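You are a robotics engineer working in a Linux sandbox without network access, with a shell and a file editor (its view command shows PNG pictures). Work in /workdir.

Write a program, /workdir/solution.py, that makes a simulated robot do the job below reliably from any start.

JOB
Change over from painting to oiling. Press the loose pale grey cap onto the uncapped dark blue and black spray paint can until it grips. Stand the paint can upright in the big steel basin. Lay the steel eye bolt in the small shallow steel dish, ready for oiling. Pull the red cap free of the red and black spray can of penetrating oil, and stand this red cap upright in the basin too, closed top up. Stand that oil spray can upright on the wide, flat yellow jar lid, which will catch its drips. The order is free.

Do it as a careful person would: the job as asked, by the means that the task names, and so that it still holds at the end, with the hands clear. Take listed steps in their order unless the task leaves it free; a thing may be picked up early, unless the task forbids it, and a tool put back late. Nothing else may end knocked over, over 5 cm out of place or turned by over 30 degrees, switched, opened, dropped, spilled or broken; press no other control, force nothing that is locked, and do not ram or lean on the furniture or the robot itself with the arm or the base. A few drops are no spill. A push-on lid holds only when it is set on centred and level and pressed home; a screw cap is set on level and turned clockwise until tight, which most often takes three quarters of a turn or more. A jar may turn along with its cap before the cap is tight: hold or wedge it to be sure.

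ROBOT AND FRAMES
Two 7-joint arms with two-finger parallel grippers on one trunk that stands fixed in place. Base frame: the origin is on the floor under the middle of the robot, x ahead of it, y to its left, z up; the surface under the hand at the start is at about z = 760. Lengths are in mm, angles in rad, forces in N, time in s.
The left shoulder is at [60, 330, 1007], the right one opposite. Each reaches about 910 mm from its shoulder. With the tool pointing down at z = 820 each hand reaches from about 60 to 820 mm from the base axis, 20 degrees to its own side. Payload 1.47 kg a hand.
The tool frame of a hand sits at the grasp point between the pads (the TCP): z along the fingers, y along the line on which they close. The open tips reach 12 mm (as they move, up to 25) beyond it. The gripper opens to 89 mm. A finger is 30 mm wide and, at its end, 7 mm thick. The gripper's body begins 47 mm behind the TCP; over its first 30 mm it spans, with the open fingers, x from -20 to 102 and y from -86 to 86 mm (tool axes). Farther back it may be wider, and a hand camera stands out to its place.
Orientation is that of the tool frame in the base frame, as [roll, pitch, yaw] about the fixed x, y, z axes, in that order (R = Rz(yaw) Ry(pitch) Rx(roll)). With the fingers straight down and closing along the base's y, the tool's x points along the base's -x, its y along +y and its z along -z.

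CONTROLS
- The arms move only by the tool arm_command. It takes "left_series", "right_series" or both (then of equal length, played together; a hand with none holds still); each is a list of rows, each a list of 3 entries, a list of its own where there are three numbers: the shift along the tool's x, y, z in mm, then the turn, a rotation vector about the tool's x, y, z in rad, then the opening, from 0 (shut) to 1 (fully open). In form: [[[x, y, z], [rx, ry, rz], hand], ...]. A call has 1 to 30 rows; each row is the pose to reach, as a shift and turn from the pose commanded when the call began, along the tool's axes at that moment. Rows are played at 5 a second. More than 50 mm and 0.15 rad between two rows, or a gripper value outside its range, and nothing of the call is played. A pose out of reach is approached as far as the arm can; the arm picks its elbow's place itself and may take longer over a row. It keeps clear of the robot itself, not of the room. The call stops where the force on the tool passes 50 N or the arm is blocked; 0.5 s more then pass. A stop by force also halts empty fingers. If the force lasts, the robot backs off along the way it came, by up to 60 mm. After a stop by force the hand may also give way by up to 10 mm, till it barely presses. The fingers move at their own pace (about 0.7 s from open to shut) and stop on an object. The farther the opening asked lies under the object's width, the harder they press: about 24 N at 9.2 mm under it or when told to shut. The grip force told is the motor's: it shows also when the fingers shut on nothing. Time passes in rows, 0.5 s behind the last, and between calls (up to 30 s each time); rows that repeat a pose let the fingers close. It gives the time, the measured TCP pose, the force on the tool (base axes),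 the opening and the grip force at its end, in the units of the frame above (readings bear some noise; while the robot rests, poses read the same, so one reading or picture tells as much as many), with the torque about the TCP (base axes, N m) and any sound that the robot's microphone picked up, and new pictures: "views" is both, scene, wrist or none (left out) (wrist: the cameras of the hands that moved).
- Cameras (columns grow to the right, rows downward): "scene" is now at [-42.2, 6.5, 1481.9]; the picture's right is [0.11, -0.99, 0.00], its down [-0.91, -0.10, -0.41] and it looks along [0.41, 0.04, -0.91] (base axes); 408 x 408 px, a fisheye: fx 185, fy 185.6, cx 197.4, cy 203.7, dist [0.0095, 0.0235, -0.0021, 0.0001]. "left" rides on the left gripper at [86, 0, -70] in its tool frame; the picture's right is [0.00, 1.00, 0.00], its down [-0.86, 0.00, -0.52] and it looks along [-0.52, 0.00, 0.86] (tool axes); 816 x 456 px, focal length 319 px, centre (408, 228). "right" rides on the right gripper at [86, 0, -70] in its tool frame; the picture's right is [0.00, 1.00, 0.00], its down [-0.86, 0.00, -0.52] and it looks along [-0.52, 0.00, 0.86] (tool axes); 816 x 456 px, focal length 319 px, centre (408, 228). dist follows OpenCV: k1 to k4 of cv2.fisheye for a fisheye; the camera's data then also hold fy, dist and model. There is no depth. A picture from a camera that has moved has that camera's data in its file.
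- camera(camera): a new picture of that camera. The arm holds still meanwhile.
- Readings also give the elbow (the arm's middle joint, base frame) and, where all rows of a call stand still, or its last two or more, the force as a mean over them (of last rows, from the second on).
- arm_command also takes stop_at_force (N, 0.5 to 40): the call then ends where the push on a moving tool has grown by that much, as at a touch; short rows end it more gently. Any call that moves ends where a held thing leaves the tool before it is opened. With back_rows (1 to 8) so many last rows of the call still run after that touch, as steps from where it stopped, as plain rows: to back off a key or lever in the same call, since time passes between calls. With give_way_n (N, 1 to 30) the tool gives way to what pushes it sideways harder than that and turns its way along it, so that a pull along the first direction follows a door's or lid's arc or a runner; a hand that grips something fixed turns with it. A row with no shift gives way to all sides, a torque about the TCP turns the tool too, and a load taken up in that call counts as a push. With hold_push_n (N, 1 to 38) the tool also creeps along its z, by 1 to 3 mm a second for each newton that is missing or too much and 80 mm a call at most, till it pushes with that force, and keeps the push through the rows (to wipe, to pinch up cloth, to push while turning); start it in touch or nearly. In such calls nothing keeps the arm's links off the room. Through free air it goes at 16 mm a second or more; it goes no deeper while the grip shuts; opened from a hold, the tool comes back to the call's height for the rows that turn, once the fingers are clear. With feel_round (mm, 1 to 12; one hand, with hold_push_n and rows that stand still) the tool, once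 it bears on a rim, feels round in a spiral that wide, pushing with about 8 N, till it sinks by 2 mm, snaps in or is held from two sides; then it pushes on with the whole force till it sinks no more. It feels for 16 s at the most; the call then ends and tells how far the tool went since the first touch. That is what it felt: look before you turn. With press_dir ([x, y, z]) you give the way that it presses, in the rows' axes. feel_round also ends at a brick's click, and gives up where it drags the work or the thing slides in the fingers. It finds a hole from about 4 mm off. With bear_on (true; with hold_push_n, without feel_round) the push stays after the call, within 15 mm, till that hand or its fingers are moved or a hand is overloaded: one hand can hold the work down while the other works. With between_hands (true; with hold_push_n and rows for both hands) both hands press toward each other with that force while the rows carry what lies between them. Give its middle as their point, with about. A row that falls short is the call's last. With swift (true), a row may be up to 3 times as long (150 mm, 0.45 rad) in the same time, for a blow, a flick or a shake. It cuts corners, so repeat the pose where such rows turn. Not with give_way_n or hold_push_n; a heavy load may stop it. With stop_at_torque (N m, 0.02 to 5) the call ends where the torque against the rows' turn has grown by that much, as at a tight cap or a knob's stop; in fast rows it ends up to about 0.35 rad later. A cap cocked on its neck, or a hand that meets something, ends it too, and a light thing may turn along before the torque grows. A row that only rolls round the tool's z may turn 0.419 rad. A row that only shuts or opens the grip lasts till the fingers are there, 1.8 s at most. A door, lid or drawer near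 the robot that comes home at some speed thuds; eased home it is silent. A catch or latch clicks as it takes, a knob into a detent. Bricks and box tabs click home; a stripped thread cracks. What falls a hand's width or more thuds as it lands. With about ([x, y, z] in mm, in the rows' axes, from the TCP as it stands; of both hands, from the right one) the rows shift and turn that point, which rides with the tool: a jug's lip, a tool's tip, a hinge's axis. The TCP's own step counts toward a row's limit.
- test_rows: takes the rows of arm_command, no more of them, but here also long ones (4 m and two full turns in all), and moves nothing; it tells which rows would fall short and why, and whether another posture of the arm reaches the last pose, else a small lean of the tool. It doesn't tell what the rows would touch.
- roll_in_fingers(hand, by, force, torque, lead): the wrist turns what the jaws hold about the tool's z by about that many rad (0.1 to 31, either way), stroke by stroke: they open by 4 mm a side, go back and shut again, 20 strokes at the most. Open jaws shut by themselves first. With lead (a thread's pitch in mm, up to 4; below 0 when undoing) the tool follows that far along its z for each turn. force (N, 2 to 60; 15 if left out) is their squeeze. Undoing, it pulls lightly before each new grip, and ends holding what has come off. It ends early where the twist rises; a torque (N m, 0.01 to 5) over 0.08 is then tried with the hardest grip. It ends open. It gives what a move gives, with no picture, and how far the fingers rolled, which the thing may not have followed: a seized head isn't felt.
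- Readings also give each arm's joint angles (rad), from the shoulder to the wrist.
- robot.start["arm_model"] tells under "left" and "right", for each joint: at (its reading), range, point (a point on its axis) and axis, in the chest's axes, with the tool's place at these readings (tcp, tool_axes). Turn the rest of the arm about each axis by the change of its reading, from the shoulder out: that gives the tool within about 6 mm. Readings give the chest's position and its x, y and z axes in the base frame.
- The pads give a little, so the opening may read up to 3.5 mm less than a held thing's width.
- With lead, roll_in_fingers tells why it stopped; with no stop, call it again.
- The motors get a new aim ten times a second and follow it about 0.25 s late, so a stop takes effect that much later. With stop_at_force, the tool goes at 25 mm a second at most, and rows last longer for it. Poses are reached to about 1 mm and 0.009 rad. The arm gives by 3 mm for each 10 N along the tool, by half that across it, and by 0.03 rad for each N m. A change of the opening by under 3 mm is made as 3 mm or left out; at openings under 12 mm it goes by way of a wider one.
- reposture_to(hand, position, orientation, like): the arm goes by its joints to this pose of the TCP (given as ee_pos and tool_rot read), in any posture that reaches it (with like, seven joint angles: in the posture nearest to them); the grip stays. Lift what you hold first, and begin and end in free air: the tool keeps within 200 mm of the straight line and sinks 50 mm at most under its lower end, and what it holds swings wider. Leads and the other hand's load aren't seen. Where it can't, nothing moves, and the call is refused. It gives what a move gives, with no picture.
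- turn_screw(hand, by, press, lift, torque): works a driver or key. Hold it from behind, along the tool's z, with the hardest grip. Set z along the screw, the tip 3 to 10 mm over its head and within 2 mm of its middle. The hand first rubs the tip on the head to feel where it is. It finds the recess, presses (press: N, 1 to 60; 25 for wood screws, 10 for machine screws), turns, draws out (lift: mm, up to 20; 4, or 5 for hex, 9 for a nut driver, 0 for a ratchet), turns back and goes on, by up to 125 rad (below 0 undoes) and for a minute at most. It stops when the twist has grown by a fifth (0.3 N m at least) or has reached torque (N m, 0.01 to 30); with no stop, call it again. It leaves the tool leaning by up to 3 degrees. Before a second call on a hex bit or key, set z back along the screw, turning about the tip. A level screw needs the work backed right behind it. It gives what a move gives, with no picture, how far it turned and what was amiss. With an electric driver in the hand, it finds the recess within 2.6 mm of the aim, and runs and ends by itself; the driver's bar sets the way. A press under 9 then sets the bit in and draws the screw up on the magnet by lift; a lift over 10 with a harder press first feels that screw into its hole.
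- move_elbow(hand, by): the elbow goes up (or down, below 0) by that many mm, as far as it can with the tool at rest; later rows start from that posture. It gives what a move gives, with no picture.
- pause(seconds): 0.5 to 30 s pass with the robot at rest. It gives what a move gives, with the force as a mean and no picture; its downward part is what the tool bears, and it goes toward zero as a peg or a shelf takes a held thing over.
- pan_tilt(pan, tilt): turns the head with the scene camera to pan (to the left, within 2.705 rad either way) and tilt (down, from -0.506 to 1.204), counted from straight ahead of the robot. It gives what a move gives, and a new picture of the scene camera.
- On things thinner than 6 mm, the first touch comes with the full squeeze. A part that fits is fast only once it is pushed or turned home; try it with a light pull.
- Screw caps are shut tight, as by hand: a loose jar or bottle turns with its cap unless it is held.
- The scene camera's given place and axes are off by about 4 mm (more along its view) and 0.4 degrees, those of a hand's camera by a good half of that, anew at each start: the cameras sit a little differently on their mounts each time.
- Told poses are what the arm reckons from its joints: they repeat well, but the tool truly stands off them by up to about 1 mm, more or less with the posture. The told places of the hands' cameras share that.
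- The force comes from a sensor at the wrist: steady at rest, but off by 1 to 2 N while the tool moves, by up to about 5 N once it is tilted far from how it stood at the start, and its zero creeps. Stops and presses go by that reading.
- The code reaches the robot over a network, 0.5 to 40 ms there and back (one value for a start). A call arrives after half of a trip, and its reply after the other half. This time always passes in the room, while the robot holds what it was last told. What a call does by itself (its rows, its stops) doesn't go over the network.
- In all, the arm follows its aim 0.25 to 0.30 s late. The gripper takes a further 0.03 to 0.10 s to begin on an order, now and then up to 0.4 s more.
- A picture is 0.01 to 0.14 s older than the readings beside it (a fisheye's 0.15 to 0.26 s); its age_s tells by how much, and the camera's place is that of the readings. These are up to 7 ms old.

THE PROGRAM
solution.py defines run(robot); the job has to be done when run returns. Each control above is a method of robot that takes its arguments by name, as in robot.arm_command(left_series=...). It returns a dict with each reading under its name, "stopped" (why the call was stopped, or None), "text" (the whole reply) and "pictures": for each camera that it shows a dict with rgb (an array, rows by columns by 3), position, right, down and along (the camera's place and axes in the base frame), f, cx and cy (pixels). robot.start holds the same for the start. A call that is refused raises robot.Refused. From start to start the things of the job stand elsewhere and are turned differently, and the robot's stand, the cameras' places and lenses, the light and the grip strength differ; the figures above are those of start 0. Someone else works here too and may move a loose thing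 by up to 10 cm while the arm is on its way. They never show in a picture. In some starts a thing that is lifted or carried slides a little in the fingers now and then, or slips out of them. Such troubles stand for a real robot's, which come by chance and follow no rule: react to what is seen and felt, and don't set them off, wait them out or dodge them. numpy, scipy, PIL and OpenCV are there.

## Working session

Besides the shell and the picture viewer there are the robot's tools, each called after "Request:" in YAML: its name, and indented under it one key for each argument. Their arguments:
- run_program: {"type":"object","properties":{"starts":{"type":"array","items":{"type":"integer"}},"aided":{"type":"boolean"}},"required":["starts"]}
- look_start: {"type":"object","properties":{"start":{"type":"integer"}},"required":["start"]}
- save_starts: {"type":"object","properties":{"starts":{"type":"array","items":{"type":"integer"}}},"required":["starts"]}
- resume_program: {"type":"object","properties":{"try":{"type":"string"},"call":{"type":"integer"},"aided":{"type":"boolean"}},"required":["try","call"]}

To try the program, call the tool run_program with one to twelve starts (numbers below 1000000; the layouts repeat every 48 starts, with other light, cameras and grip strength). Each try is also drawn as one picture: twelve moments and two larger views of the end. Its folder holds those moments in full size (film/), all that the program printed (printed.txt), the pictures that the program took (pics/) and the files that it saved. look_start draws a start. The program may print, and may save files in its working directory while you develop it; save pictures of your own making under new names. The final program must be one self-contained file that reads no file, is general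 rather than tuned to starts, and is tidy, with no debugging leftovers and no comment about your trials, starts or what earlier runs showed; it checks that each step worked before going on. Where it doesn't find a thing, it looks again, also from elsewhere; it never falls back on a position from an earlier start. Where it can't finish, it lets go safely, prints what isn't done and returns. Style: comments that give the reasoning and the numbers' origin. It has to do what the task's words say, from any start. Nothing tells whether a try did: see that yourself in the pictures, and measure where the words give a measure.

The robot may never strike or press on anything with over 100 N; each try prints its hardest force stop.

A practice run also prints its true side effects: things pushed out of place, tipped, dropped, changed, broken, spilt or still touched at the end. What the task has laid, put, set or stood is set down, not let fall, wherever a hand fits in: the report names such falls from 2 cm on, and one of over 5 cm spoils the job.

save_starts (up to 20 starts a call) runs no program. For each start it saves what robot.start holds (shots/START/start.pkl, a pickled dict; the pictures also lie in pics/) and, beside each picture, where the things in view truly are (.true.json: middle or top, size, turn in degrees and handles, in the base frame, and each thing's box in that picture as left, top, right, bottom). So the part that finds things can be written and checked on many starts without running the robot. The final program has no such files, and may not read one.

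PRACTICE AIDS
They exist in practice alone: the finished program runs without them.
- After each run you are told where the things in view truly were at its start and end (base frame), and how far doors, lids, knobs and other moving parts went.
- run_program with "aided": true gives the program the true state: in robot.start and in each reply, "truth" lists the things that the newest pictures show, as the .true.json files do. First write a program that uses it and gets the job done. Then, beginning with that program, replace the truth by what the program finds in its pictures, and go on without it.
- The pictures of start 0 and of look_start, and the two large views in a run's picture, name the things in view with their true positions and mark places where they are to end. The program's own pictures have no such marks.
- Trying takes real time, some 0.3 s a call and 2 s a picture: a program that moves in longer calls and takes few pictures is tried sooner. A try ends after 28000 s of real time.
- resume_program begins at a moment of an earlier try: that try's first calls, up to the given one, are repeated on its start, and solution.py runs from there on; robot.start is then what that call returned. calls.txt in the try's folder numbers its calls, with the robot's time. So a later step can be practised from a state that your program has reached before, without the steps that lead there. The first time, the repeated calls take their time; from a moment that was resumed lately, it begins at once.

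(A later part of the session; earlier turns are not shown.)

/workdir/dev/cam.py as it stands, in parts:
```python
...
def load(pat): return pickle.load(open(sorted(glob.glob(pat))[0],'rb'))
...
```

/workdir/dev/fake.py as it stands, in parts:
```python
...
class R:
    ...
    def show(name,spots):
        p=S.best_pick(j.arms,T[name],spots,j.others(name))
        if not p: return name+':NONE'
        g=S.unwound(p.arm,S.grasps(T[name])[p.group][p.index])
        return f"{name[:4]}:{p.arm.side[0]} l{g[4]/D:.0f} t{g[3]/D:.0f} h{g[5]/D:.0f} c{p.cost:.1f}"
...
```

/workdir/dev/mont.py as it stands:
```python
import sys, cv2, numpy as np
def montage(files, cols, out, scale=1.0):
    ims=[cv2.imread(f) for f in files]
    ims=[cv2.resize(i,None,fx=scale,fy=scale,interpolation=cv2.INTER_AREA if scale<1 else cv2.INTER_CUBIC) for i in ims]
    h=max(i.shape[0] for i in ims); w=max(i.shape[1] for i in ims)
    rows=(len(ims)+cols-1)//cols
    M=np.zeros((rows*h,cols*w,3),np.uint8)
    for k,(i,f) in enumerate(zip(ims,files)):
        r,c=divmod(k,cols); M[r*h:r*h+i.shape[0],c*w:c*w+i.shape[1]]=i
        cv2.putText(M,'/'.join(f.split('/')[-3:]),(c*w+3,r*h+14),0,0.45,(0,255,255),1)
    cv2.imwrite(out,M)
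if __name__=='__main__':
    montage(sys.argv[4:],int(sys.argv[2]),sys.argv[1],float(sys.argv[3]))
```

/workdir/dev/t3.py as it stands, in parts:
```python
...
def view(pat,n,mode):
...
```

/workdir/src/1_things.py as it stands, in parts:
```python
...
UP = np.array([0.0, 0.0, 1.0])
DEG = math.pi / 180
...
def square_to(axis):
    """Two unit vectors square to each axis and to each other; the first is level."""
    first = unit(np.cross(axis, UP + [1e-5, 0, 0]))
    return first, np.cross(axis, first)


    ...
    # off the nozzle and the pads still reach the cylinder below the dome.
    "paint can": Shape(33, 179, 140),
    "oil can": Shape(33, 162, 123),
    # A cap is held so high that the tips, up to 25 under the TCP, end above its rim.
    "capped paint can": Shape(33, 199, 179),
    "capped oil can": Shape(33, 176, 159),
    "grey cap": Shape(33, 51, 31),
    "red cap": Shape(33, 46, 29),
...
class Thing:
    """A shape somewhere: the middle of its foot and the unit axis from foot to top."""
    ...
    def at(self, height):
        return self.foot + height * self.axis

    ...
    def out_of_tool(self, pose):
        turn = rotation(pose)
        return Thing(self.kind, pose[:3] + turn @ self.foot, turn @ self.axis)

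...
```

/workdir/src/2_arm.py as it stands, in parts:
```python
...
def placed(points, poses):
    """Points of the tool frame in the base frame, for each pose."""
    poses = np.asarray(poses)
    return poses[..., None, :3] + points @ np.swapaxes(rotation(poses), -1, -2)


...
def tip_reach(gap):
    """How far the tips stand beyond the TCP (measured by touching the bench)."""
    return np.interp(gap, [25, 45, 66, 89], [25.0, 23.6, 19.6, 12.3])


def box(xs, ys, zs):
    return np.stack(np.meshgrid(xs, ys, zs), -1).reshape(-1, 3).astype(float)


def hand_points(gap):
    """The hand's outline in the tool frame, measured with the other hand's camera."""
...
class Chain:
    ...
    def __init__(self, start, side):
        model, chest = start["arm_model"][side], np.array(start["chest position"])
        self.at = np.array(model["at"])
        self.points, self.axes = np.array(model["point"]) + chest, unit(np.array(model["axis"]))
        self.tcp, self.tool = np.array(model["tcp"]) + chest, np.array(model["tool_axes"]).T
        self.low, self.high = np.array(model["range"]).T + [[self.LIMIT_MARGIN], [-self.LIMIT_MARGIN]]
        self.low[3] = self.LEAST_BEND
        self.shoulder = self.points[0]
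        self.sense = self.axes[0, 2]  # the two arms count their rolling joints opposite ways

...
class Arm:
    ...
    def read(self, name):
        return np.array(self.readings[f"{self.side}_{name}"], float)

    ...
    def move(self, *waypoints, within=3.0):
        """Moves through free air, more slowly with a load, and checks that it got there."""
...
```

```bash
cd /workdir && cat > dev/lg.sh <<'E'
#!/bin/bash
# lg.sh rundir from to
awk -v a=$2 -v b=$3 '$1>=a && $1<=b' $1/log.txt | sed -E 's/<work<run//; s/<<module>//; s/ +/ /g; s/\[ /[/g; s/arm_co //; s/stopped in row/STOP/; s/\((left|right) hand\)//; s/the force on the tool changed.*/force/; s/; the commanded.*//' | cut -c1-${4:-190}
E
chmod +x dev/lg.sh
echo 12; grep -n "pull_cap" runs/014_start12/log.txt | cut -d: -f1 | head -1; dev/lg.sh runs/014_start12 17 28; grep "close_on" runs/014_start12/log.txt | tail -3 | cut -c1-200
echo 41; n=$(grep "stand_on_lid" runs/014_start41/log.txt | head -1 | cut -d' ' -f1); dev/lg.sh runs/014_start41 $((n)) $((n+16))
for s in 7 20; do echo $s; grep -B6 "gap 0.0" runs/014_start$s/log.txt | head -7| sed -E 's/ +/ /g' | cut -c1-170; python - <<E
import pickle,glob
last=None
for f in sorted(glob.glob('runs/014_start$s/v*.pkl')):
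    d=pickle.load(open(f,'rb')); b=d['raw'].get('eye bolt')
    if b and (b['centre'],b['yaw'])!=last: last=(b['centre'],b['yaw']); print(f[-8:],last)
E
done
```

```text
12
21
17 t25.8 l 2 move<uncap_oil_can [640.4 176.5 859.5] [1. 78. -96.] F [0.3 -0.2 0.1] gap 88.9 0.0 - 
18 t25.8 l camera 0 look<look<uncap_oil_can [640.4 176.5 859.5] [1. 78. -96.] F [0.3 -0.2 0.1] gap 88.9 0.0 - 
19 t27.1 l 3 move<uncap_oil_can [635.3 113.5 846. ] [1. 78. -96.] F [0.5 -0.6 0.4] gap 88.9 0.1 - 
20 t28.3 l 1 set_opening<uncap_oil_can [635.3 113.4 846.1] [0. 78. -96.] F [0.5 -0.5 0.6] gap 65.5 22.7 - 
21 t33.0 r 17 move<pull_cap<uncap_oil_can<work [632.2 76.2 1009.8] [0. 20. 85.] F [-0.3 -0.1 0.6] gap 88.9 0.0 - 
22 t33.0 r camera 0 look<look<pull_cap<uncap_oil_can<work [632.2 76.2 1009.8] [0. 20. 85.] F [-0.3 -0.1 0.6] gap 88.9 0.0 - 
23 t34.0 r 2 move<pull_cap<uncap_oil_can<work [633.6 90.5 969. ] [0. 20. 85.] F [0. -0.2 0.5] gap 88.9 0.0 - 
24 t35.5 r 1 move<pull_cap<uncap_oil_can<work [633.1 91.9 967.5] [0. 20. 85.] F [-0.1 -0.1 0.6] gap 88.9 0.0 - 
25 t38.3 r 11 feel<pull_cap<uncap_oil_can<work [634.8 109.7 917.9] [0. 20. 85.] F [-0.1 -0.1 0.8] gap 88.9 0.1 - 
26 t39.2 r 1 set_opening<pull_cap<uncap_oil_can<work [634.9 109.4 917.8] [0. 20. 85.] F [0.3 -0.2 0.8] gap 65.1 23.0 - 
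27 t41.1 r 7 pull_cap<uncap_oil_can [635.1 109.4 929.2] [0. 20. 85.] F [0.6 -0.3 -6.4] gap 65.1 22.9 - 
28 t42.8 r 1 set_opening<pull_cap<uncap_oil_can<work [635.3 109.3 929.4] [-0. 20. 85.] F [-0.2 0. 0.5] gap 88.9 0.1 - 
235 t331.9 l arm_co 1 set_opening<close_on<take<transfer [521.4  27.9 789.9] [  0.  20. -30.] F [ 0.5 -0.3  0.8] gap 60.5 16.5 -  
236 t333.1 l arm_co 1 set_opening<release<close_on<take [521.6  27.7 789. ] [  0.  20. -30.] F [0.2 0.  0.3] gap 88.9 0.0 -  
237 t334.2 l arm_co 3 move<release<close_on<take [493.5  44.8 879. ] [  0.  20. -30.] F [0.5 0.  0.6] gap 88.9 0.0 -  
41
77 t113.5 l 1 move<take<transfer<stand_on_lid [490.3 149.4 901.1] [0. 20. -30.] F [-1.5 0. 3. ] gap 65.9 13.1 oil can 
78 t117.1 l 14 move<bring<set_down<transfer [630.6 250.7 916.4] [0. 20. -15.] F [-0.1 0.2 -2.6] gap 65.9 28.1 oil can 
79 t117.1 l camera 0 look<bring<set_down<transfer<stand_on_lid [630.6 250.7 916.4] [0. 20. -15.] F [-0.1 0.2 -2.6] gap 65.9 28.1 oil can 
80 t119.1 l 7 move<bring<set_down<transfer [697.8 306.1 933.9] [-0. 20. -0.] F [0.1 -0.3 -2.5] gap 65.9 28.1 oil can 
81 t119.1 l camera 0 look<bring<set_down<transfer<stand_on_lid [697.8 306.1 933.9] [-0. 20. -0.] F [0.1 -0.3 -2.5] gap 65.9 28.1 oil can 
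82 t120.0 l 1 move<lower<set_down<transfer [697.4 306.5 933.7] [-0. 20. -0.] F [0. -0.2 -2.8] gap 65.9 28.2 oil can 
83 t120.7 l 1 feel<lower<set_down<transfer [697.4 306.5 933.6] [-0. 20. -0.] F [0. -0.2 -2.7] gap 65.9 27.8 oil can 
84 t123.5 l 16 feel<lower<set_down<transfer [697.6 306.4 917.4] [-0. 20. -0.] F [0.3 -0.1 -1.9] gap 65.9 27.6 oil can STOP 11 : force
85 t123.5 l camera 0 look<set_down<transfer<stand_on_lid<work [697.6 306.4 917.4] [-0. 20. -0.] F [0.3 -0.1 -1.9] gap 65.9 27.6 oil can 
86 t124.5 l 1 set_opening<release<set_down<transfer [697.7 306.4 917.5] [-0. 20. -0.] F [0.1 0.1 0.3] gap 88.7 0.0 - 
87 t125.8 l 3 move<release<set_down<transfer [665.1 306.6 1006.5] [-0. 20. -0.] F [0.1 -0.1 -0.1] gap 88.7 0.1 - 
88 t125.8 l camera 0 look<look<set_down<transfer<stand_on_lid [665.1 306.6 1006.5] [-0. 20. -0.] F [0.1 -0.1 -0.1] gap 88.7 0.1 - 
89 t129.5 l 12 move<travel<approach<take [429.2 -78.4 1002.3] [0. 20. -45.] F [0.4 -0.3 0.1] gap 88.7 0.0 - 
90 t129.5 l camera 0 look<look<approach<take<cap_paint_can [429.2 -78.4 1002.3] [0. 20. -45.] F [0.4 -0.3 0.1] gap 88.7 0.0 - 
91 t131.0 l 4 move<approach<take<cap_paint_can [428.3 -78.2 881.2] [-0. 20. -45.] F [0.2 0. 0.3] gap 88.7 0.1 - 
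92 t131.0 l camera 0 look<look<approach<take<cap_paint_can [428.3 -78.2 881.2] [-0. 20. -45.] F [0.2 0. 0.3] gap 88.7 0.1 - 
93 t131.9 l 1 move<approach<take<cap_paint_can [437. -87.2 849.1] [-0. 20. -45.] F [0. -0.2 0.7] gap 88.7 0.1 - 
7
118 t171.2 l camera 0 look<look<approach<take<transfer [512.3 128.5 846.9] [ -0. 0. -79.] F [0.7 0.1 0.6] gap 88.7 0.1 - 
119 t172.0 l arm_co 1 move<approach<take<transfer [512.4 128.7 838.3] [ -0. 0. -79.] F [ 0.6 -0.2 0.2] gap 25.7 0.1 - 
120 t172.8 l arm_co 1 move<approach<take<transfer [511. 128.6 838.4] [ -0. 0. -79.] F [0.6 0.1 0. ] gap 25.7 0.1 - 
121 t175.2 l arm_co 9 feel<approach<take<transfer [510.7 128.6 794.1] [ 0. -0. -79.] F [ 0.5 -0.1 0.5] gap 25.7 0.1 - 
122 t177.1 l arm_co 7 feel<approach<take<transfer [511. 128.8 785.3] [ 0. -0. -79.] F [0.3 0. 0.8] gap 25.7 0.0 - stopped in row 7 (left hand): the force on the tool chan
123 t177.9 l arm_co 1 move<approach<take<transfer [510.8 128.9 786.4] [ 0. -0. -79.] F [ 0.2 -0.1 0.2] gap 25.7 0.0 - 
124 t178.8 l arm_co 1 set_opening<close_on<take<transfer [510.8 128.9 786.4] [ 0. -0. -79.] F [ 0.3 -0.1 0.2] gap 0.0 17.4 - 
v001.pkl ([513.0, 119.0, 764.0], 101.0)
v031.pkl ([567.0, 125.0, 764.0], 95.0)
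v036.pkl ([526.0, 323.0, 822.0], 169.0)
v037.pkl ([519.0, 352.0, 823.0], -180.0)
v038.pkl ([519.0, 352.0, 778.0], -180.0)
20
141 t195.2 l camera 0 look<look<approach<take<transfer [530.9 225.5 846.9] [-0. -0. 83.] F [0.2 0.2 0.8] gap 88.8 0.0 - 
142 t196.8 l arm_co 1 move<approach<take<transfer [531.1 226.4 839.4] [-0. -0. 83.] F [0.2 0.1 0.4] gap 25.6 0.1 - 
143 t197.6 l arm_co 1 move<approach<take<transfer [530. 226.2 837.3] [-0. -0. 83.] F [0. 0.1 0.8] gap 25.6 0.1 - 
144 t199.9 l arm_co 9 feel<approach<take<transfer [529.5 226.6 793.6] [-0. -0. 83.] F [-0.1 0.1 0.6] gap 25.6 0.0 - 
145 t201.8 l arm_co 7 feel<approach<take<transfer [529.4 225.9 785.7] [-0. -0. 83.] F [0.2 0.3 1.4] gap 25.6 0.3 - stopped in row 6 (left hand): the force on the tool cha
146 t202.5 l arm_co 1 move<approach<take<transfer [529.2 226.6 786.8] [-0. -0. 83.] F [0.1 0.4 0.8] gap 25.6 0.2 - 
147 t203.7 l arm_co 1 set_opening<close_on<take<transfer [529.4 226.2 786.8] [-0. -0. 83.] F [0.1 0.1 0.8] gap 0.0 22.1 - 
v001.pkl ([531.0, 236.0, 764.0], -97.0)
v037.pkl ([485.0, 280.0, 764.0], -113.0)
v042.pkl ([577.0, 446.0, 780.0], -132.0)
v043.pkl ([573.0, 623.0, 822.0], -150.0)
v044.pkl ([573.0, 623.0, 778.0], -150.0)
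```

```bash
cd /workdir && ls runs/014_start41/v*.png | wc -l; python dev/mont.py dev/m1.png 4 0.48 $(ls runs/014_start41/v0{01,02,04,05,06,07,08,09,11,12,13,14,15,17,18,20,21,22,23,24,26,27,28,29,30,31,33,35}.png)
```

```text
50
```

View /workdir/dev/m1.png

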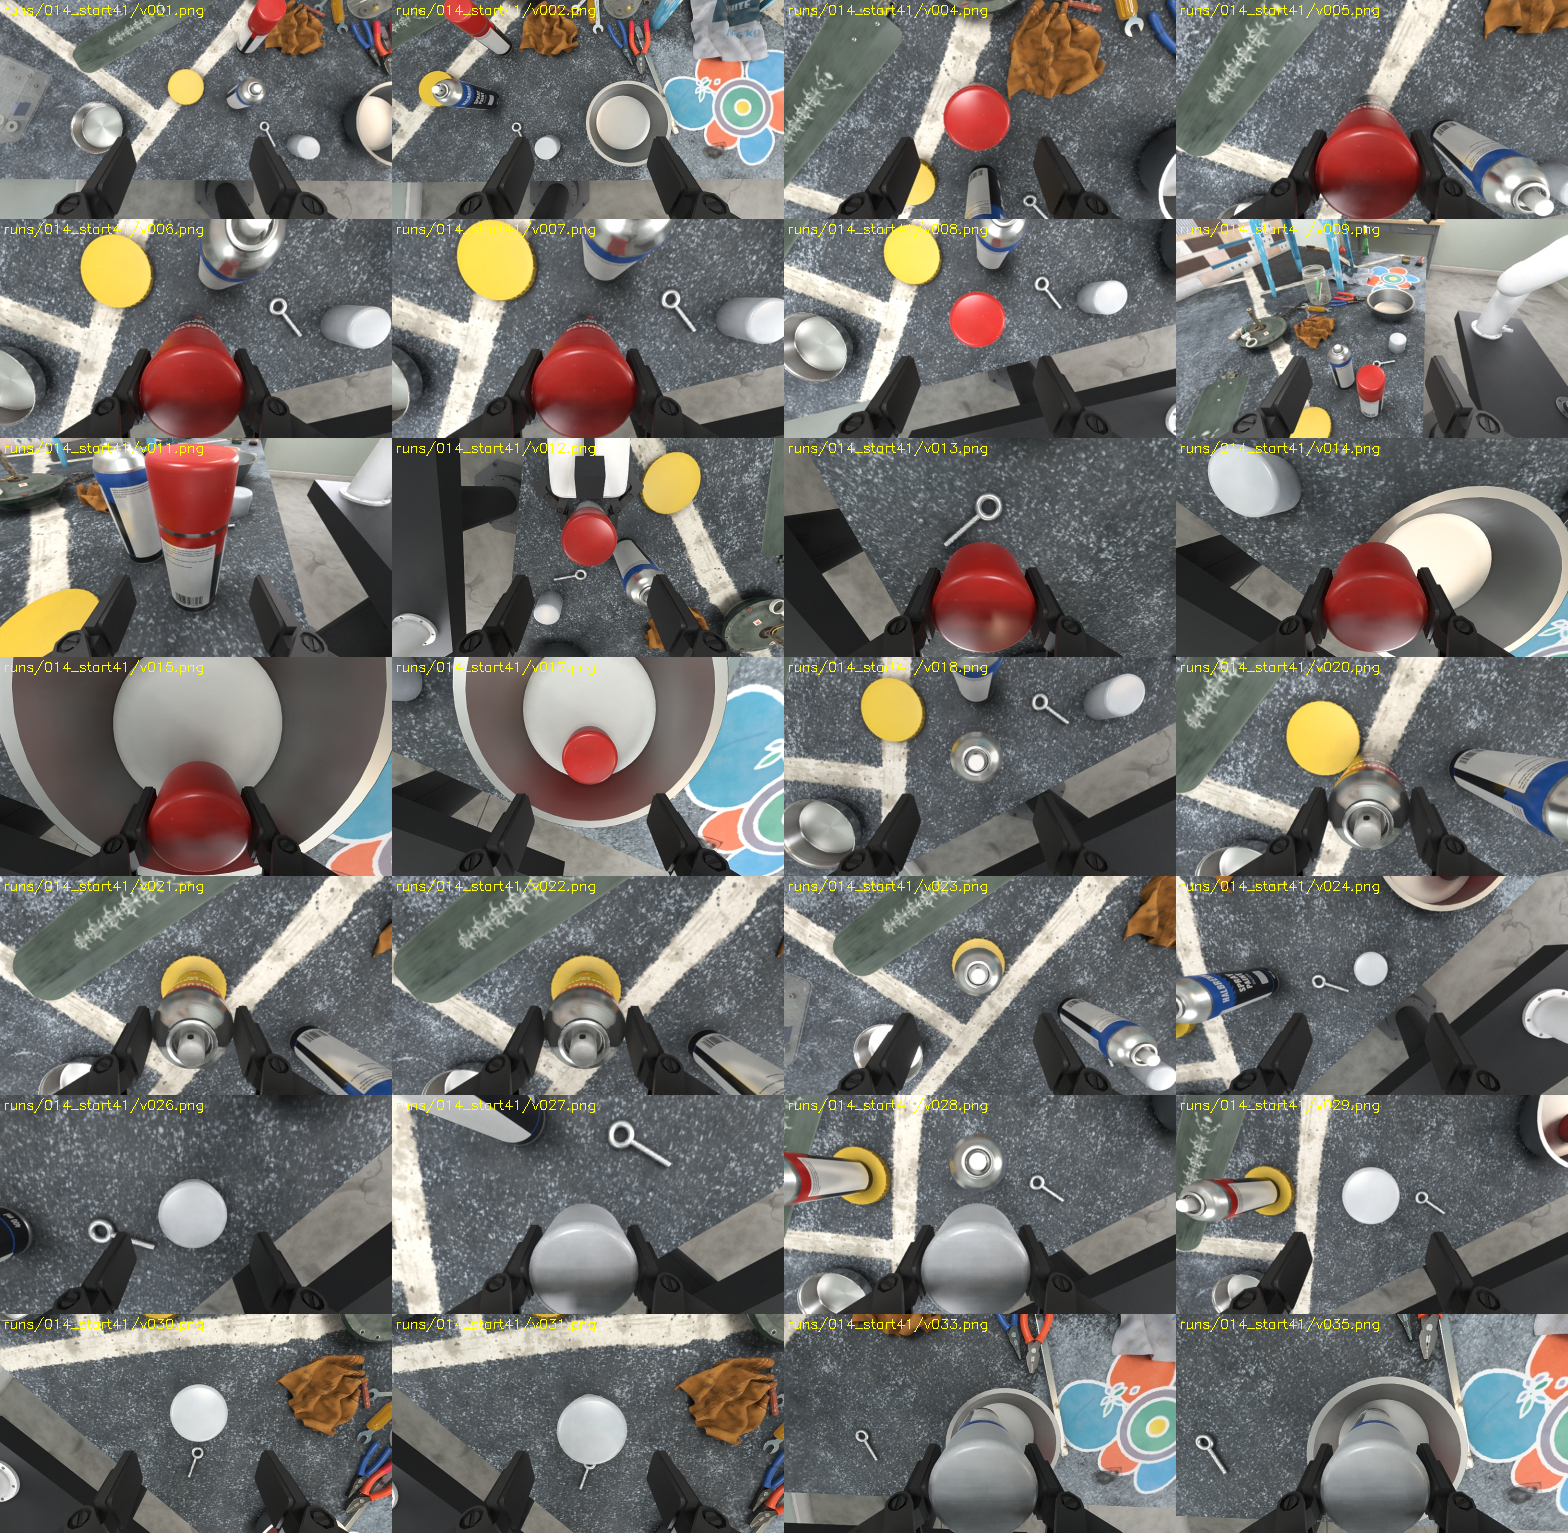

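```bash
cd /workdir && cat > src/3_sight.py <<'E'
# ---------------------------------------------------------------------------
# Sight.  Every thing is a body of revolution (the bolt is two), so it shows as
# rings and two side lines.  A guess at its place is scored by how well edges
# run along these in the picture, and by the colours that lie between them.
# ---------------------------------------------------------------------------

# rings: (radius, height, slope); slope is the angle by which the surface that
# must face the camera is turned up from the wall's.  wall: (radius, from, to).
# patches: (colour, radius, height, slope).  mouth: a vessel's (radius, height).
Looks = namedtuple("Looks", "rings wall patches mouth", defaults=(None,))


def can_looks(colour, band, seam):
    rings = [(32.5, 1, 0), (32.5, band, 0), (32.5, seam - 4, 0), (33, seam - 1, 55),
             (16.5, seam + 17, 75), (13, seam + 17, 90), (7.5, seam + 32, 90)]
    patches = [(colour, 32.5, seam - 9, 0), (colour, 32.5, seam - 14, 0), ("neutral", 24, seam + 9, 45)]
    return Looks(rings, (32.5, 2, seam), patches)


def cap_looks(colour, rim, top):
    patches = [(colour, 10, top, 90), (colour, 25, top, 90), (colour, 33, (rim + top) / 2, 0)]
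    return Looks([(33, rim, 0), (32.5, top - 2, 90)], (33, rim + 2, top - 3), patches)


def capped_looks(can, cap):
    return Looks(can.rings[:3] + cap.rings, (33, 2, cap.wall[2]), can.patches[:2] + cap.patches)


LOOKS = {
    "paint can": can_looks("blue", 110, 147),
    "oil can": can_looks("red", 98, 130),
    "capped paint can": capped_looks(can_looks("blue", 110, 147), cap_looks("pale", 147, 199)),
    "capped oil can": capped_looks(can_looks("red", 98, 130), cap_looks("red", 130, 176)),
    "grey cap": cap_looks("pale", 0, 51),
    "red cap": cap_looks("red", 0, 46),
    "yellow lid": Looks([(55.5, 1, 0), (55.5, 15, 90)], None, [("yellow", 40, 16, 90), ("yellow", 50, 16, 90)]),
    "basin": Looks([(116, 75, 90), (106, 75, 90), (85, 5, 90)], None,
                   [("neutral", 111, 75, 90), ("neutral", 60, 4, 90)], (106, 75)),
    "dish": Looks([(74, 42, 90), (70, 42, 90), (60, 14, 90)], None,
                  [("neutral", 50, 14, 90), ("neutral", 25, 14, 90)], (72, 42)),
    "eye": Looks([(16, 0, 90), (8.5, 0, 90)], None, [("bright", 12.2, 2, 90)]),
    "shank": Looks([], (3.6, 18, 69), [("bright", 0, height, 180) for height in range(20, 69, 8)]),
}


def ramp(value, low, high):
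    return np.clip((value - low) / (high - low), 0, 1)


def blur(image, sigma):
    return cv2.GaussianBlur(image, (0, 0), sigma)


def edge_field(rgb):
    """For each pixel, how clear an edge is (0 to 1) and twice the angle of its normal, as a vector.

    Edges count against the strongest one near by, so exposure does not matter,
    and with the doubled angle the speckles of the bench add up to nothing.
    """
    lab = blur(cv2.cvtColor(rgb, cv2.COLOR_RGB2LAB).astype(np.float32), 1.0)
    across, down = cv2.Sobel(lab, -1, 1, 0) / 8, cv2.Sobel(lab, -1, 0, 1) / 8
    xx, yy, xy = (across ** 2).sum(2), (down ** 2).sum(2), (across * down).sum(2)
    strongest = cv2.dilate(xx + yy, np.ones((3, 3))) + GRAIN ** 2
    return np.dstack([xx - yy, 2 * xy]) / strongest[..., None]


GRAIN = 2.0


def colour_fields(rgb):
    """For each colour name, how much each pixel is of it (0 to 1); hues are in degrees."""
    hue, saturation, value = cv2.split(cv2.cvtColor(blur(rgb.astype(np.float32), 1.0), cv2.COLOR_RGB2HSV))

    def tinted(middle, half):
        return ramp(abs((hue - middle + 180) % 360 - 180), half + 8, half) * ramp(saturation, 0.3, 0.45)

    around = cv2.medianBlur(value.astype(np.uint8), 61) + 5.0
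    neutral = ramp(saturation, 0.45, 0.3)
    rough = np.sqrt(blur((value - blur(value, 2.0)) ** 2, 2.0)) / (value + 10)
    return {"red": tinted(358, 10), "yellow": tinted(48, 10), "blue": tinted(220, 14),
            "neutral": neutral, "pale": neutral * ramp(rough, 0.03, 0.015),
            "bright": neutral * ramp(value / around, 1.1, 1.6)}


class View:
    """One picture of a hand camera."""

    def __init__(self, picture, blinds):
        """blinds: sets of points whose convex outline hides what lies behind it."""
        self.place = np.array(picture["position"], float)
        self.axes = np.array([picture["right"], picture["down"], picture["along"]], float)
        self.focal, self.centre = picture["f"], np.array([picture["cx"], picture["cy"]])
        self.edges = {0: edge_field(picture["rgb"])}
        self.colours = colour_fields(picture["rgb"])
        self.blinds = blinds
        self.hide([])

    def project(self, points):
        """Pixel and depth of points given from the camera's place."""
        local = points @ self.axes.T.astype(points.dtype)
        depth = np.maximum(local[..., 2], 1)
        return local[..., :2] / depth[..., None] * self.focal + self.centre.astype(points.dtype), depth

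    def hide(self, blinds):
        """Sets for each pixel how far one can see; nowhere at the picture's border."""
        self.sight = np.full(self.edges[0].shape[:2], 1e4, np.float32)
        outlines = [self.project(points - self.place) for points in self.blinds + blinds]
        for pixels, depth in sorted(outlines, key=lambda outline: -outline[1].mean()):
            if (depth > 10).sum() > 2:
                hull = cv2.convexHull(pixels[depth > 10].round().astype(np.int32))
                cv2.fillConvexPoly(self.sight, hull, depth.mean())
                cv2.polylines(self.sight, [hull], True, depth.mean(), 7)
        self.sight[[0, 1, -2, -1]] = self.sight[:, [0, 1, -2, -1]] = 0

    def index(self, pixels):
        rows, columns = self.sight.shape
        return (np.clip(pixels[..., 1] + 0.5, 0, rows - 1).astype(np.int32) * columns
                + np.clip(pixels[..., 0] + 0.5, 0, columns - 1).astype(np.int32))

    def evidence(self, name, feet, axes, step):
        """For each guess, sums of [edge, edge points seen, edge points due, colour, colour points seen].

        step is the spacing of the guesses: edges are smeared so that none falls between two.
        """
        looks = LOOKS[name]
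        feet = (feet - self.place).astype(np.float32)
        axes = np.broadcast_to(axes, feet.shape).astype(np.float32)
        # In a frame turned toward the camera, the camera is `out` from the axis and `up` along it.
        up = -(feet * axes).sum(-1, keepdims=True)
        toward = -feet - up * axes
        out = np.linalg.norm(toward, axis=-1, keepdims=True) + 1e-3
        frame = np.stack([toward / out, np.cross(axes, toward / out), axes], 1)

        def sample(radius, height, slope, angle):
            """Pixels of surface points, which of them face the camera, and which are in sight."""
            cos, sin = np.cos(angle), np.sin(angle)
            local = np.stack(np.broadcast_arrays(radius * cos, radius * sin, height), -1)
            points = feet[:, None] + local.astype(np.float32) @ frame
            due = np.cos(slope) * (out * cos - radius) + np.sin(slope) * (up - height) > -1e-3
            due |= slope > 3
            if looks.mouth:  # what lies inside shows only through the mouth
                part = (looks.mouth[1] - height) / (up - height)
                x, y = radius * cos * (1 - part) + out * part, radius * sin * (1 - part)
                due &= (height >= looks.mouth[1]) | (np.hypot(x, y) < looks.mouth[0] - 2)
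            pixels, depth = self.project(points)
            index = self.index(pixels)
            return points, pixels, index, due, due & (depth < self.sight.ravel()[index])

        sums = np.zeros((len(feet), 5), np.float32)
        spread = step * self.focal / np.median(np.linalg.norm(feet, axis=1)) / 2
        smear = int(2 ** round(math.log2(spread))) if spread > 1 else 0
        if smear not in self.edges:
            self.edges[smear] = blur(self.edges[0], smear) * math.hypot(1, smear / 1.2)
        field = self.edges[smear].reshape(-1, 2)
        spacing = 4.0 if step < 2 else 9.0
        lines = []
        if looks.rings:
            radius, height, slope, angle = round_points(looks.rings, spacing)
            tangent = np.stack([-np.sin(angle), np.cos(angle), 0 * angle], -1).astype(np.float32) @ frame
            lines.append((sample(radius, height, slope, angle), tangent))
        if looks.wall:
            radius, low, high = looks.wall
            height = np.repeat(np.arange(low, high, spacing * min(1, radius / 10)), 2)
            angle = np.arccos(np.minimum(radius / out, 1)) * np.resize([1, -1], len(height))
            lines.append((sample(radius, height, np.where(out > radius, np.pi, 0), angle), axes[:, None]))
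        for (points, pixels, index, due, seen), tangent in lines:
            run = self.project(points + tangent)[0] - pixels
            length = np.linalg.norm(run, axis=-1) + 1e-6
            # A line that runs toward the camera is short in the picture and counts for less.
            weight = np.minimum(1, length * np.linalg.norm(points, axis=-1) / self.focal) * spacing / 4
            x, y = run[..., 0] / length, run[..., 1] / length
            edge = field[index]
            agree = edge[..., 0] * (y * y - x * x) - edge[..., 1] * 2 * x * y
            sums[:, :3] += np.stack([(agree * weight * seen).sum(1), (weight * seen).sum(1),
                                     (weight * due).sum(1)], 1)
        for colour, *patch in looks.patches:
            _, _, index, _, seen = sample(*round_points([patch], 20.0))
            sums[:, 3] += (self.colours[colour].ravel()[index] * seen).sum(1)
            sums[:, 4] += seen.sum(1)
        return sums


def round_points(rings, spacing):
    """Radius, height, slope and angle of points round the rings; large rings get them more thinly."""
    rows = []
    for radius, height, slope in rings:
        count = max(1, round(2 * np.pi * math.sqrt(radius * 33) / spacing))
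        rows += [(radius, height, slope * DEG, 2 * np.pi * i / count) for i in range(count)]
    return np.array(rows, np.float32).T


def hand_blinds(pose, gap):
    """Each finger, from its tip back to its knuckle."""
    tip, half = tip_reach(gap), gap / 2
    finger = np.vstack([box([-15, 15], [half - 1, half + 7], [tip]),
                        box([-15, 15], [half - 1, half + 14], [tip - 12, tip - 60])])
    link = np.vstack([box([-15, 18], [half + 4, half + 22], [tip - 45]), box([-15, 18], [half, half + 48], [-60])])
    return [placed(part * [1, side, 1], pose) for part in (finger, link) for side in (1, -1)]
E
cat > dev/vis.py <<'E'
import sys, glob, pickle, time, numpy as np, cv2
def load_src(*names):
    import types
    m = types.ModuleType('S'); exec(compile(''.join(open('/workdir/src/' + n).read() for n in names), 'S', 'exec'), m.__dict__); return m
S = load_src('1_things.py', '2_arm.py', '3_sight.py')
np.set_printoptions(precision=2, suppress=True, linewidth=170)
def frame(f):
    d = pickle.load(open(f, 'rb')); P = dict(d['cam']); P['rgb'] = cv2.imread(f[:-4] + '.png')[..., ::-1].copy()
    side = d['side']; pose = d['poses'][side]
    d['pic'] = P; d['pose'] = pose; d['gap'] = d['gaps'][side]
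    d['T'] = {n: S.Thing(*t) for n, t in d['things'].items()}
    l = d['loads'][side]; d['load'] = l and S.Thing(*l).out_of_tool(pose)
    return d
def draw(view, im, th, col=(0, 255, 0)):
    parts = [('eye', th.foot, S.UP), ('shank', th.foot, th.axis)] if th.kind == 'eye bolt' else [(th.kind, th.foot, th.axis)]
    for k, foot, ax in parts:
        L = S.LOOKS[k]; a, b = S.square_to(ax)
        for r, h, sl in L.rings:
            t = np.linspace(0, 6.283, 40)[:, None]; p, z = view.project(foot + h * ax + r * (np.cos(t) * a + np.sin(t) * b) - view.place)
            for q in p[z > 5]: cv2.circle(im, tuple(int(v) for v in q.round()), 0, col, 1)
        if k == 'shank':
            p, z = view.project(foot + np.array([[18], [69]]) * ax - view.place); cv2.line(im, tuple(map(int, p[0])), tuple(map(int, p[1])), col)
E
cat > dev/t5.py <<'E'
from vis import *
out=[]
for n in (2,18,21,28):
    d=frame(f'/workdir/runs/014_start41/v{n:03d}.pkl'); t0=time.time()
    v=S.View(d['pic'],S.hand_blinds(d['pose'],d['gap'])); print(time.time()-t0)
    im=d['pic']['rgb'][...,::-1].copy()
    im[v.sight<1e3]=im[v.sight<1e3]//2+np.array([0,60,0],np.uint8)
    for th in list(d['T'].values())+([d['load']] if d['load'] else []): draw(v,im,th,(255,0,255))
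    e=np.linalg.norm(cv2.GaussianBlur(v.edges[0],(0,0),1),axis=2)
    c=v.colours; cm=np.dstack([np.maximum(c['blue'],c['pale']*.5),np.maximum(c['yellow'],c['pale']*.5),np.maximum(np.maximum(c['red'],c['yellow']),c['pale']*.5)])
    out.append(np.hstack([im,cv2.resize(np.vstack([np.dstack([e*255]*3),cm*255]).astype(np.uint8),(408,456),interpolation=cv2.INTER_AREA)]))
cv2.imwrite('/workdir/dev/m1.png',np.vstack(out))
E
cd dev && python t5.py
```

```text
0.1465134620666504
0.04685688018798828
0.046263933181762695
0.04781055450439453
```

View /workdir/dev/m1.png

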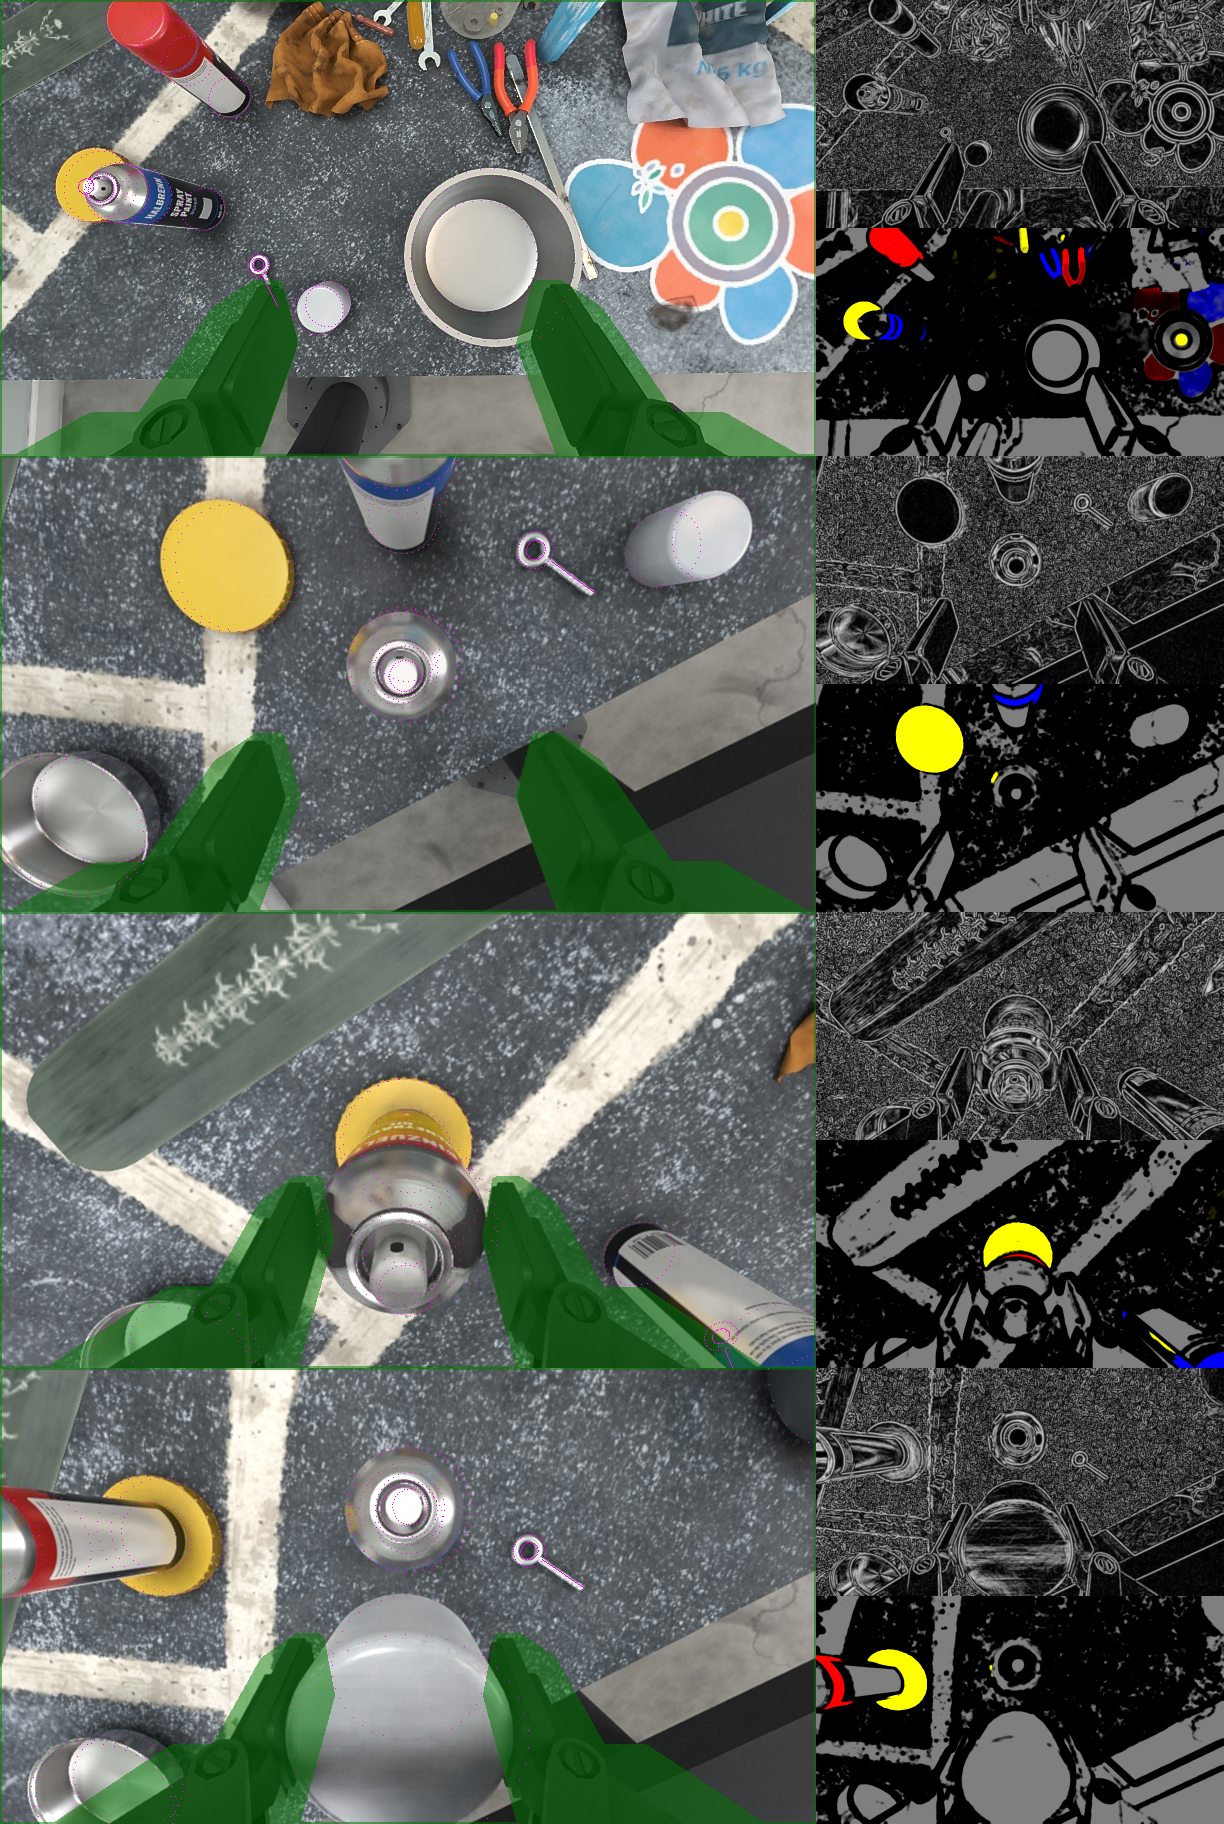

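```bash
cd /workdir && sed -i 's/\[half - 1, half + 7\]/[half + 1, half + 7]/; s/\[half - 1, half + 14\]/[half + 1, half + 14]/' src/3_sight.py && cat >> src/3_sight.py <<'E'


def appraise(views, kind, feet, axes, step):
    """For each guess its score (0 to 1), and the part of its outline that the views show."""
    axes = np.broadcast_to(axes, feet.shape)
    parts = [("eye", UP), ("shank", axes)] if kind == "eye bolt" else [(kind, axes)]
    sums = sum(view.evidence(name, feet, axis, step) for view in views for name, axis in parts)
    edge, seen, due, colour, patches = sums.T
    # A few points agree by chance, so each mean begins with some points that say little.
    tint = (colour + 1) / (patches + 2)
    return edge / (seen + 12) * (0.3 + 0.7 * tint), seen / (due + 1e-3)


def refine(views, thing, shifts, spin=None, step=4.0, stiffness=0.0):
    """Climbs to the best score near the thing.  Returns the thing as fitted, its score and its cover.

    shifts: the directions in which it may move.  spin: an axis through its grip
    about which it may turn; stiffness is the score that a turn must gain for each radian.
    """
    freedom = len(shifts) + (spin is not None)
    reach = 2 if freedom < 4 else 1
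    grid = np.indices([2 * reach + 1] * freedom).reshape(freedom, -1).T - reach
    grid = grid[np.argsort(abs(grid).sum(1), kind="stable")]  # a tie leaves the thing where it is
    grip = thing.shape.grip or 0
    best = np.zeros(freedom)
    while step > 0.4:
        for _ in range(3):
            guesses = best + step * grid
            angles = guesses[:, -1] / thing.shape.length * (spin is not None)
            axes = Rotation.from_rotvec(angles[:, None] * (UP if spin is None else spin)).apply(thing.axis)
            feet = thing.at(grip) + guesses[:, :len(shifts)] @ shifts - grip * axes
            scores, covers = appraise(views, thing.kind, feet, axes, step)
            index = np.argmax(scores - stiffness * abs(angles))
            best = guesses[index]
            if abs(grid[index]).max() < reach:
                break
        step /= 2
    return Sighting(Thing(thing.kind, feet[index], axes[index]), scores[index], covers[index])


Sighting = namedtuple("Sighting", "thing score cover")
FLAT = np.eye(3)[:2]
E
cat >> dev/vis.py <<'E'
def view_for(d):
    bl = S.hand_blinds(d['pose'], d['gap'])
    return S.View(d['pic'], bl)
def occl(d, name):
    o = [t.points() for n, t in d['T'].items() if n != name and n not in ('basin', 'dish', 'yellow lid', 'eye bolt')]
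    if d['load'] and name != 'LOAD': o.append(d['load'].points())
    other = 'left' if d['side'] == 'right' else 'right'
    o.append(S.placed(S.hand_points(d['gaps'][other]), d['poses'][other]))
    return o
FILES = sorted(glob.glob('/workdir/runs/01[0-9]_*/v*.pkl'))
E
cat > dev/t6.py <<'E'
from vis import *
from multiprocessing import Pool
cv2.setNumThreads(1)
def job(f):
    d=frame(f); v=view_for(d); out=[]; rng=np.random.default_rng(0)
    for n,th in d['T'].items():
        if n not in d['truth']: continue
        v.hide(occl(d,n))
        if S.appraise([v],th.kind,th.foot[None],th.axis,1)[1][0]<0.35: continue
        g=S.Thing(th.kind,th.foot+np.r_[rng.uniform(-7,7,2),0],th.axis)
        s=S.refine([v],g,S.FLAT,S.UP if n=='eye bolt' else None)
        out.append((f,n,th.kind,s.thing.foot,s.thing.axis,s.thing.at(th.shape.grip or 0)-th.at(th.shape.grip or 0),s.score,s.cover,np.linalg.norm(th.middle-v.place)))
    return out
if __name__=='__main__':
    t0=time.time()
    R=sum(Pool(2).map(job,FILES),[]); pickle.dump(R,open('/tmp/R.pkl','wb')); print(len(FILES),time.time()-t0)
    for k in sorted({r[2] for r in R}):
        for lo,hi in((0,300),(300,2000)):
            r=[x for x in R if x[2]==k and lo<x[8]<hi and x[7]>0.5]
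            if not r: continue
            e=np.array([np.linalg.norm(x[5]) for x in r]); s=np.array([x[6] for x in r])
            print(f'{k:17s} d>{lo:3d} n={len(r):3d} err',np.percentile(e,[50,90,99,100]).round(1),'score',np.percentile(s,[0,2,10,50,90]))
E
cd dev && python t6.py
```

```text
659 31.300644636154175
basin             d>  0 n= 29 err [2.8 5.4 7.7 8.3] score [0.25 0.26 0.28 0.43 0.57]
basin             d>300 n=161 err [ 3.7  7.4 11.4 12.1] score [0.27 0.34 0.41 0.56 0.72]
capped oil can    d>  0 n= 68 err [ 2.7  6.1  9.2 12.3] score [0.19 0.21 0.24 0.33 0.46]
capped oil can    d>300 n= 46 err [5.  7.8 8.4 8.6] score [0.35 0.35 0.35 0.4  0.45]
capped paint can  d>  0 n= 70 err [3.4 5.1 7.  7.3] score [0.19 0.21 0.25 0.31 0.55]
capped paint can  d>300 n= 37 err [3.3 6.3 7.9 8.2] score [0.19 0.23 0.3  0.33 0.42]
dish              d>  0 n= 56 err [2.6 4.5 6.4 7.4] score [0.24 0.3  0.32 0.41 0.48]
dish              d>300 n=126 err [ 3.7  7.3 10.1 10.3] score [0.24 0.31 0.34 0.38 0.43]
eye bolt          d>  0 n= 86 err [2.8 4.2 6.7 8.1] score [0.28 0.31 0.37 0.51 0.64]
eye bolt          d>300 n=281 err [ 3.2  6.9 11.  13.5] score [0.15 0.15 0.23 0.53 0.65]
grey cap          d>  0 n= 39 err [ 2.7  4.3  9.6 12. ] score [0.23 0.24 0.26 0.36 0.56]
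grey cap          d>300 n=120 err [ 3.3  6.6 10.1 12.2] score [0.2  0.29 0.34 0.42 0.53]
oil can           d>  0 n= 46 err [2.5 3.7 5.  5.3] score [0.25 0.25 0.27 0.32 0.38]
oil can           d>300 n= 44 err [3.  5.7 7.3 7.6] score [0.26 0.26 0.27 0.33 0.38]
paint can         d>  0 n= 58 err [ 3.   9.7 14.7 17.8] score [0.26 0.28 0.32 0.36 0.4 ]
paint can         d>300 n= 63 err [ 5.4  9.5 18.  26.8] score [0.28 0.29 0.32 0.35 0.42]
red cap           d>  0 n= 33 err [2.3 4.8 7.9 8. ] score [0.27 0.31 0.35 0.37 0.47]
red cap           d>300 n=144 err [ 3.4  6.4  9.3 10. ] score [0.21 0.29 0.36 0.46 0.53]
yellow lid        d>  0 n= 46 err [ 2.4  4.2 12.7 18.8] score [0.15 0.33 0.41 0.55 0.64]
yellow lid        d>300 n=212 err [ 2.6  6.  10.3 11.3] score [0.26 0.38 0.5  0.62 0.68]
```

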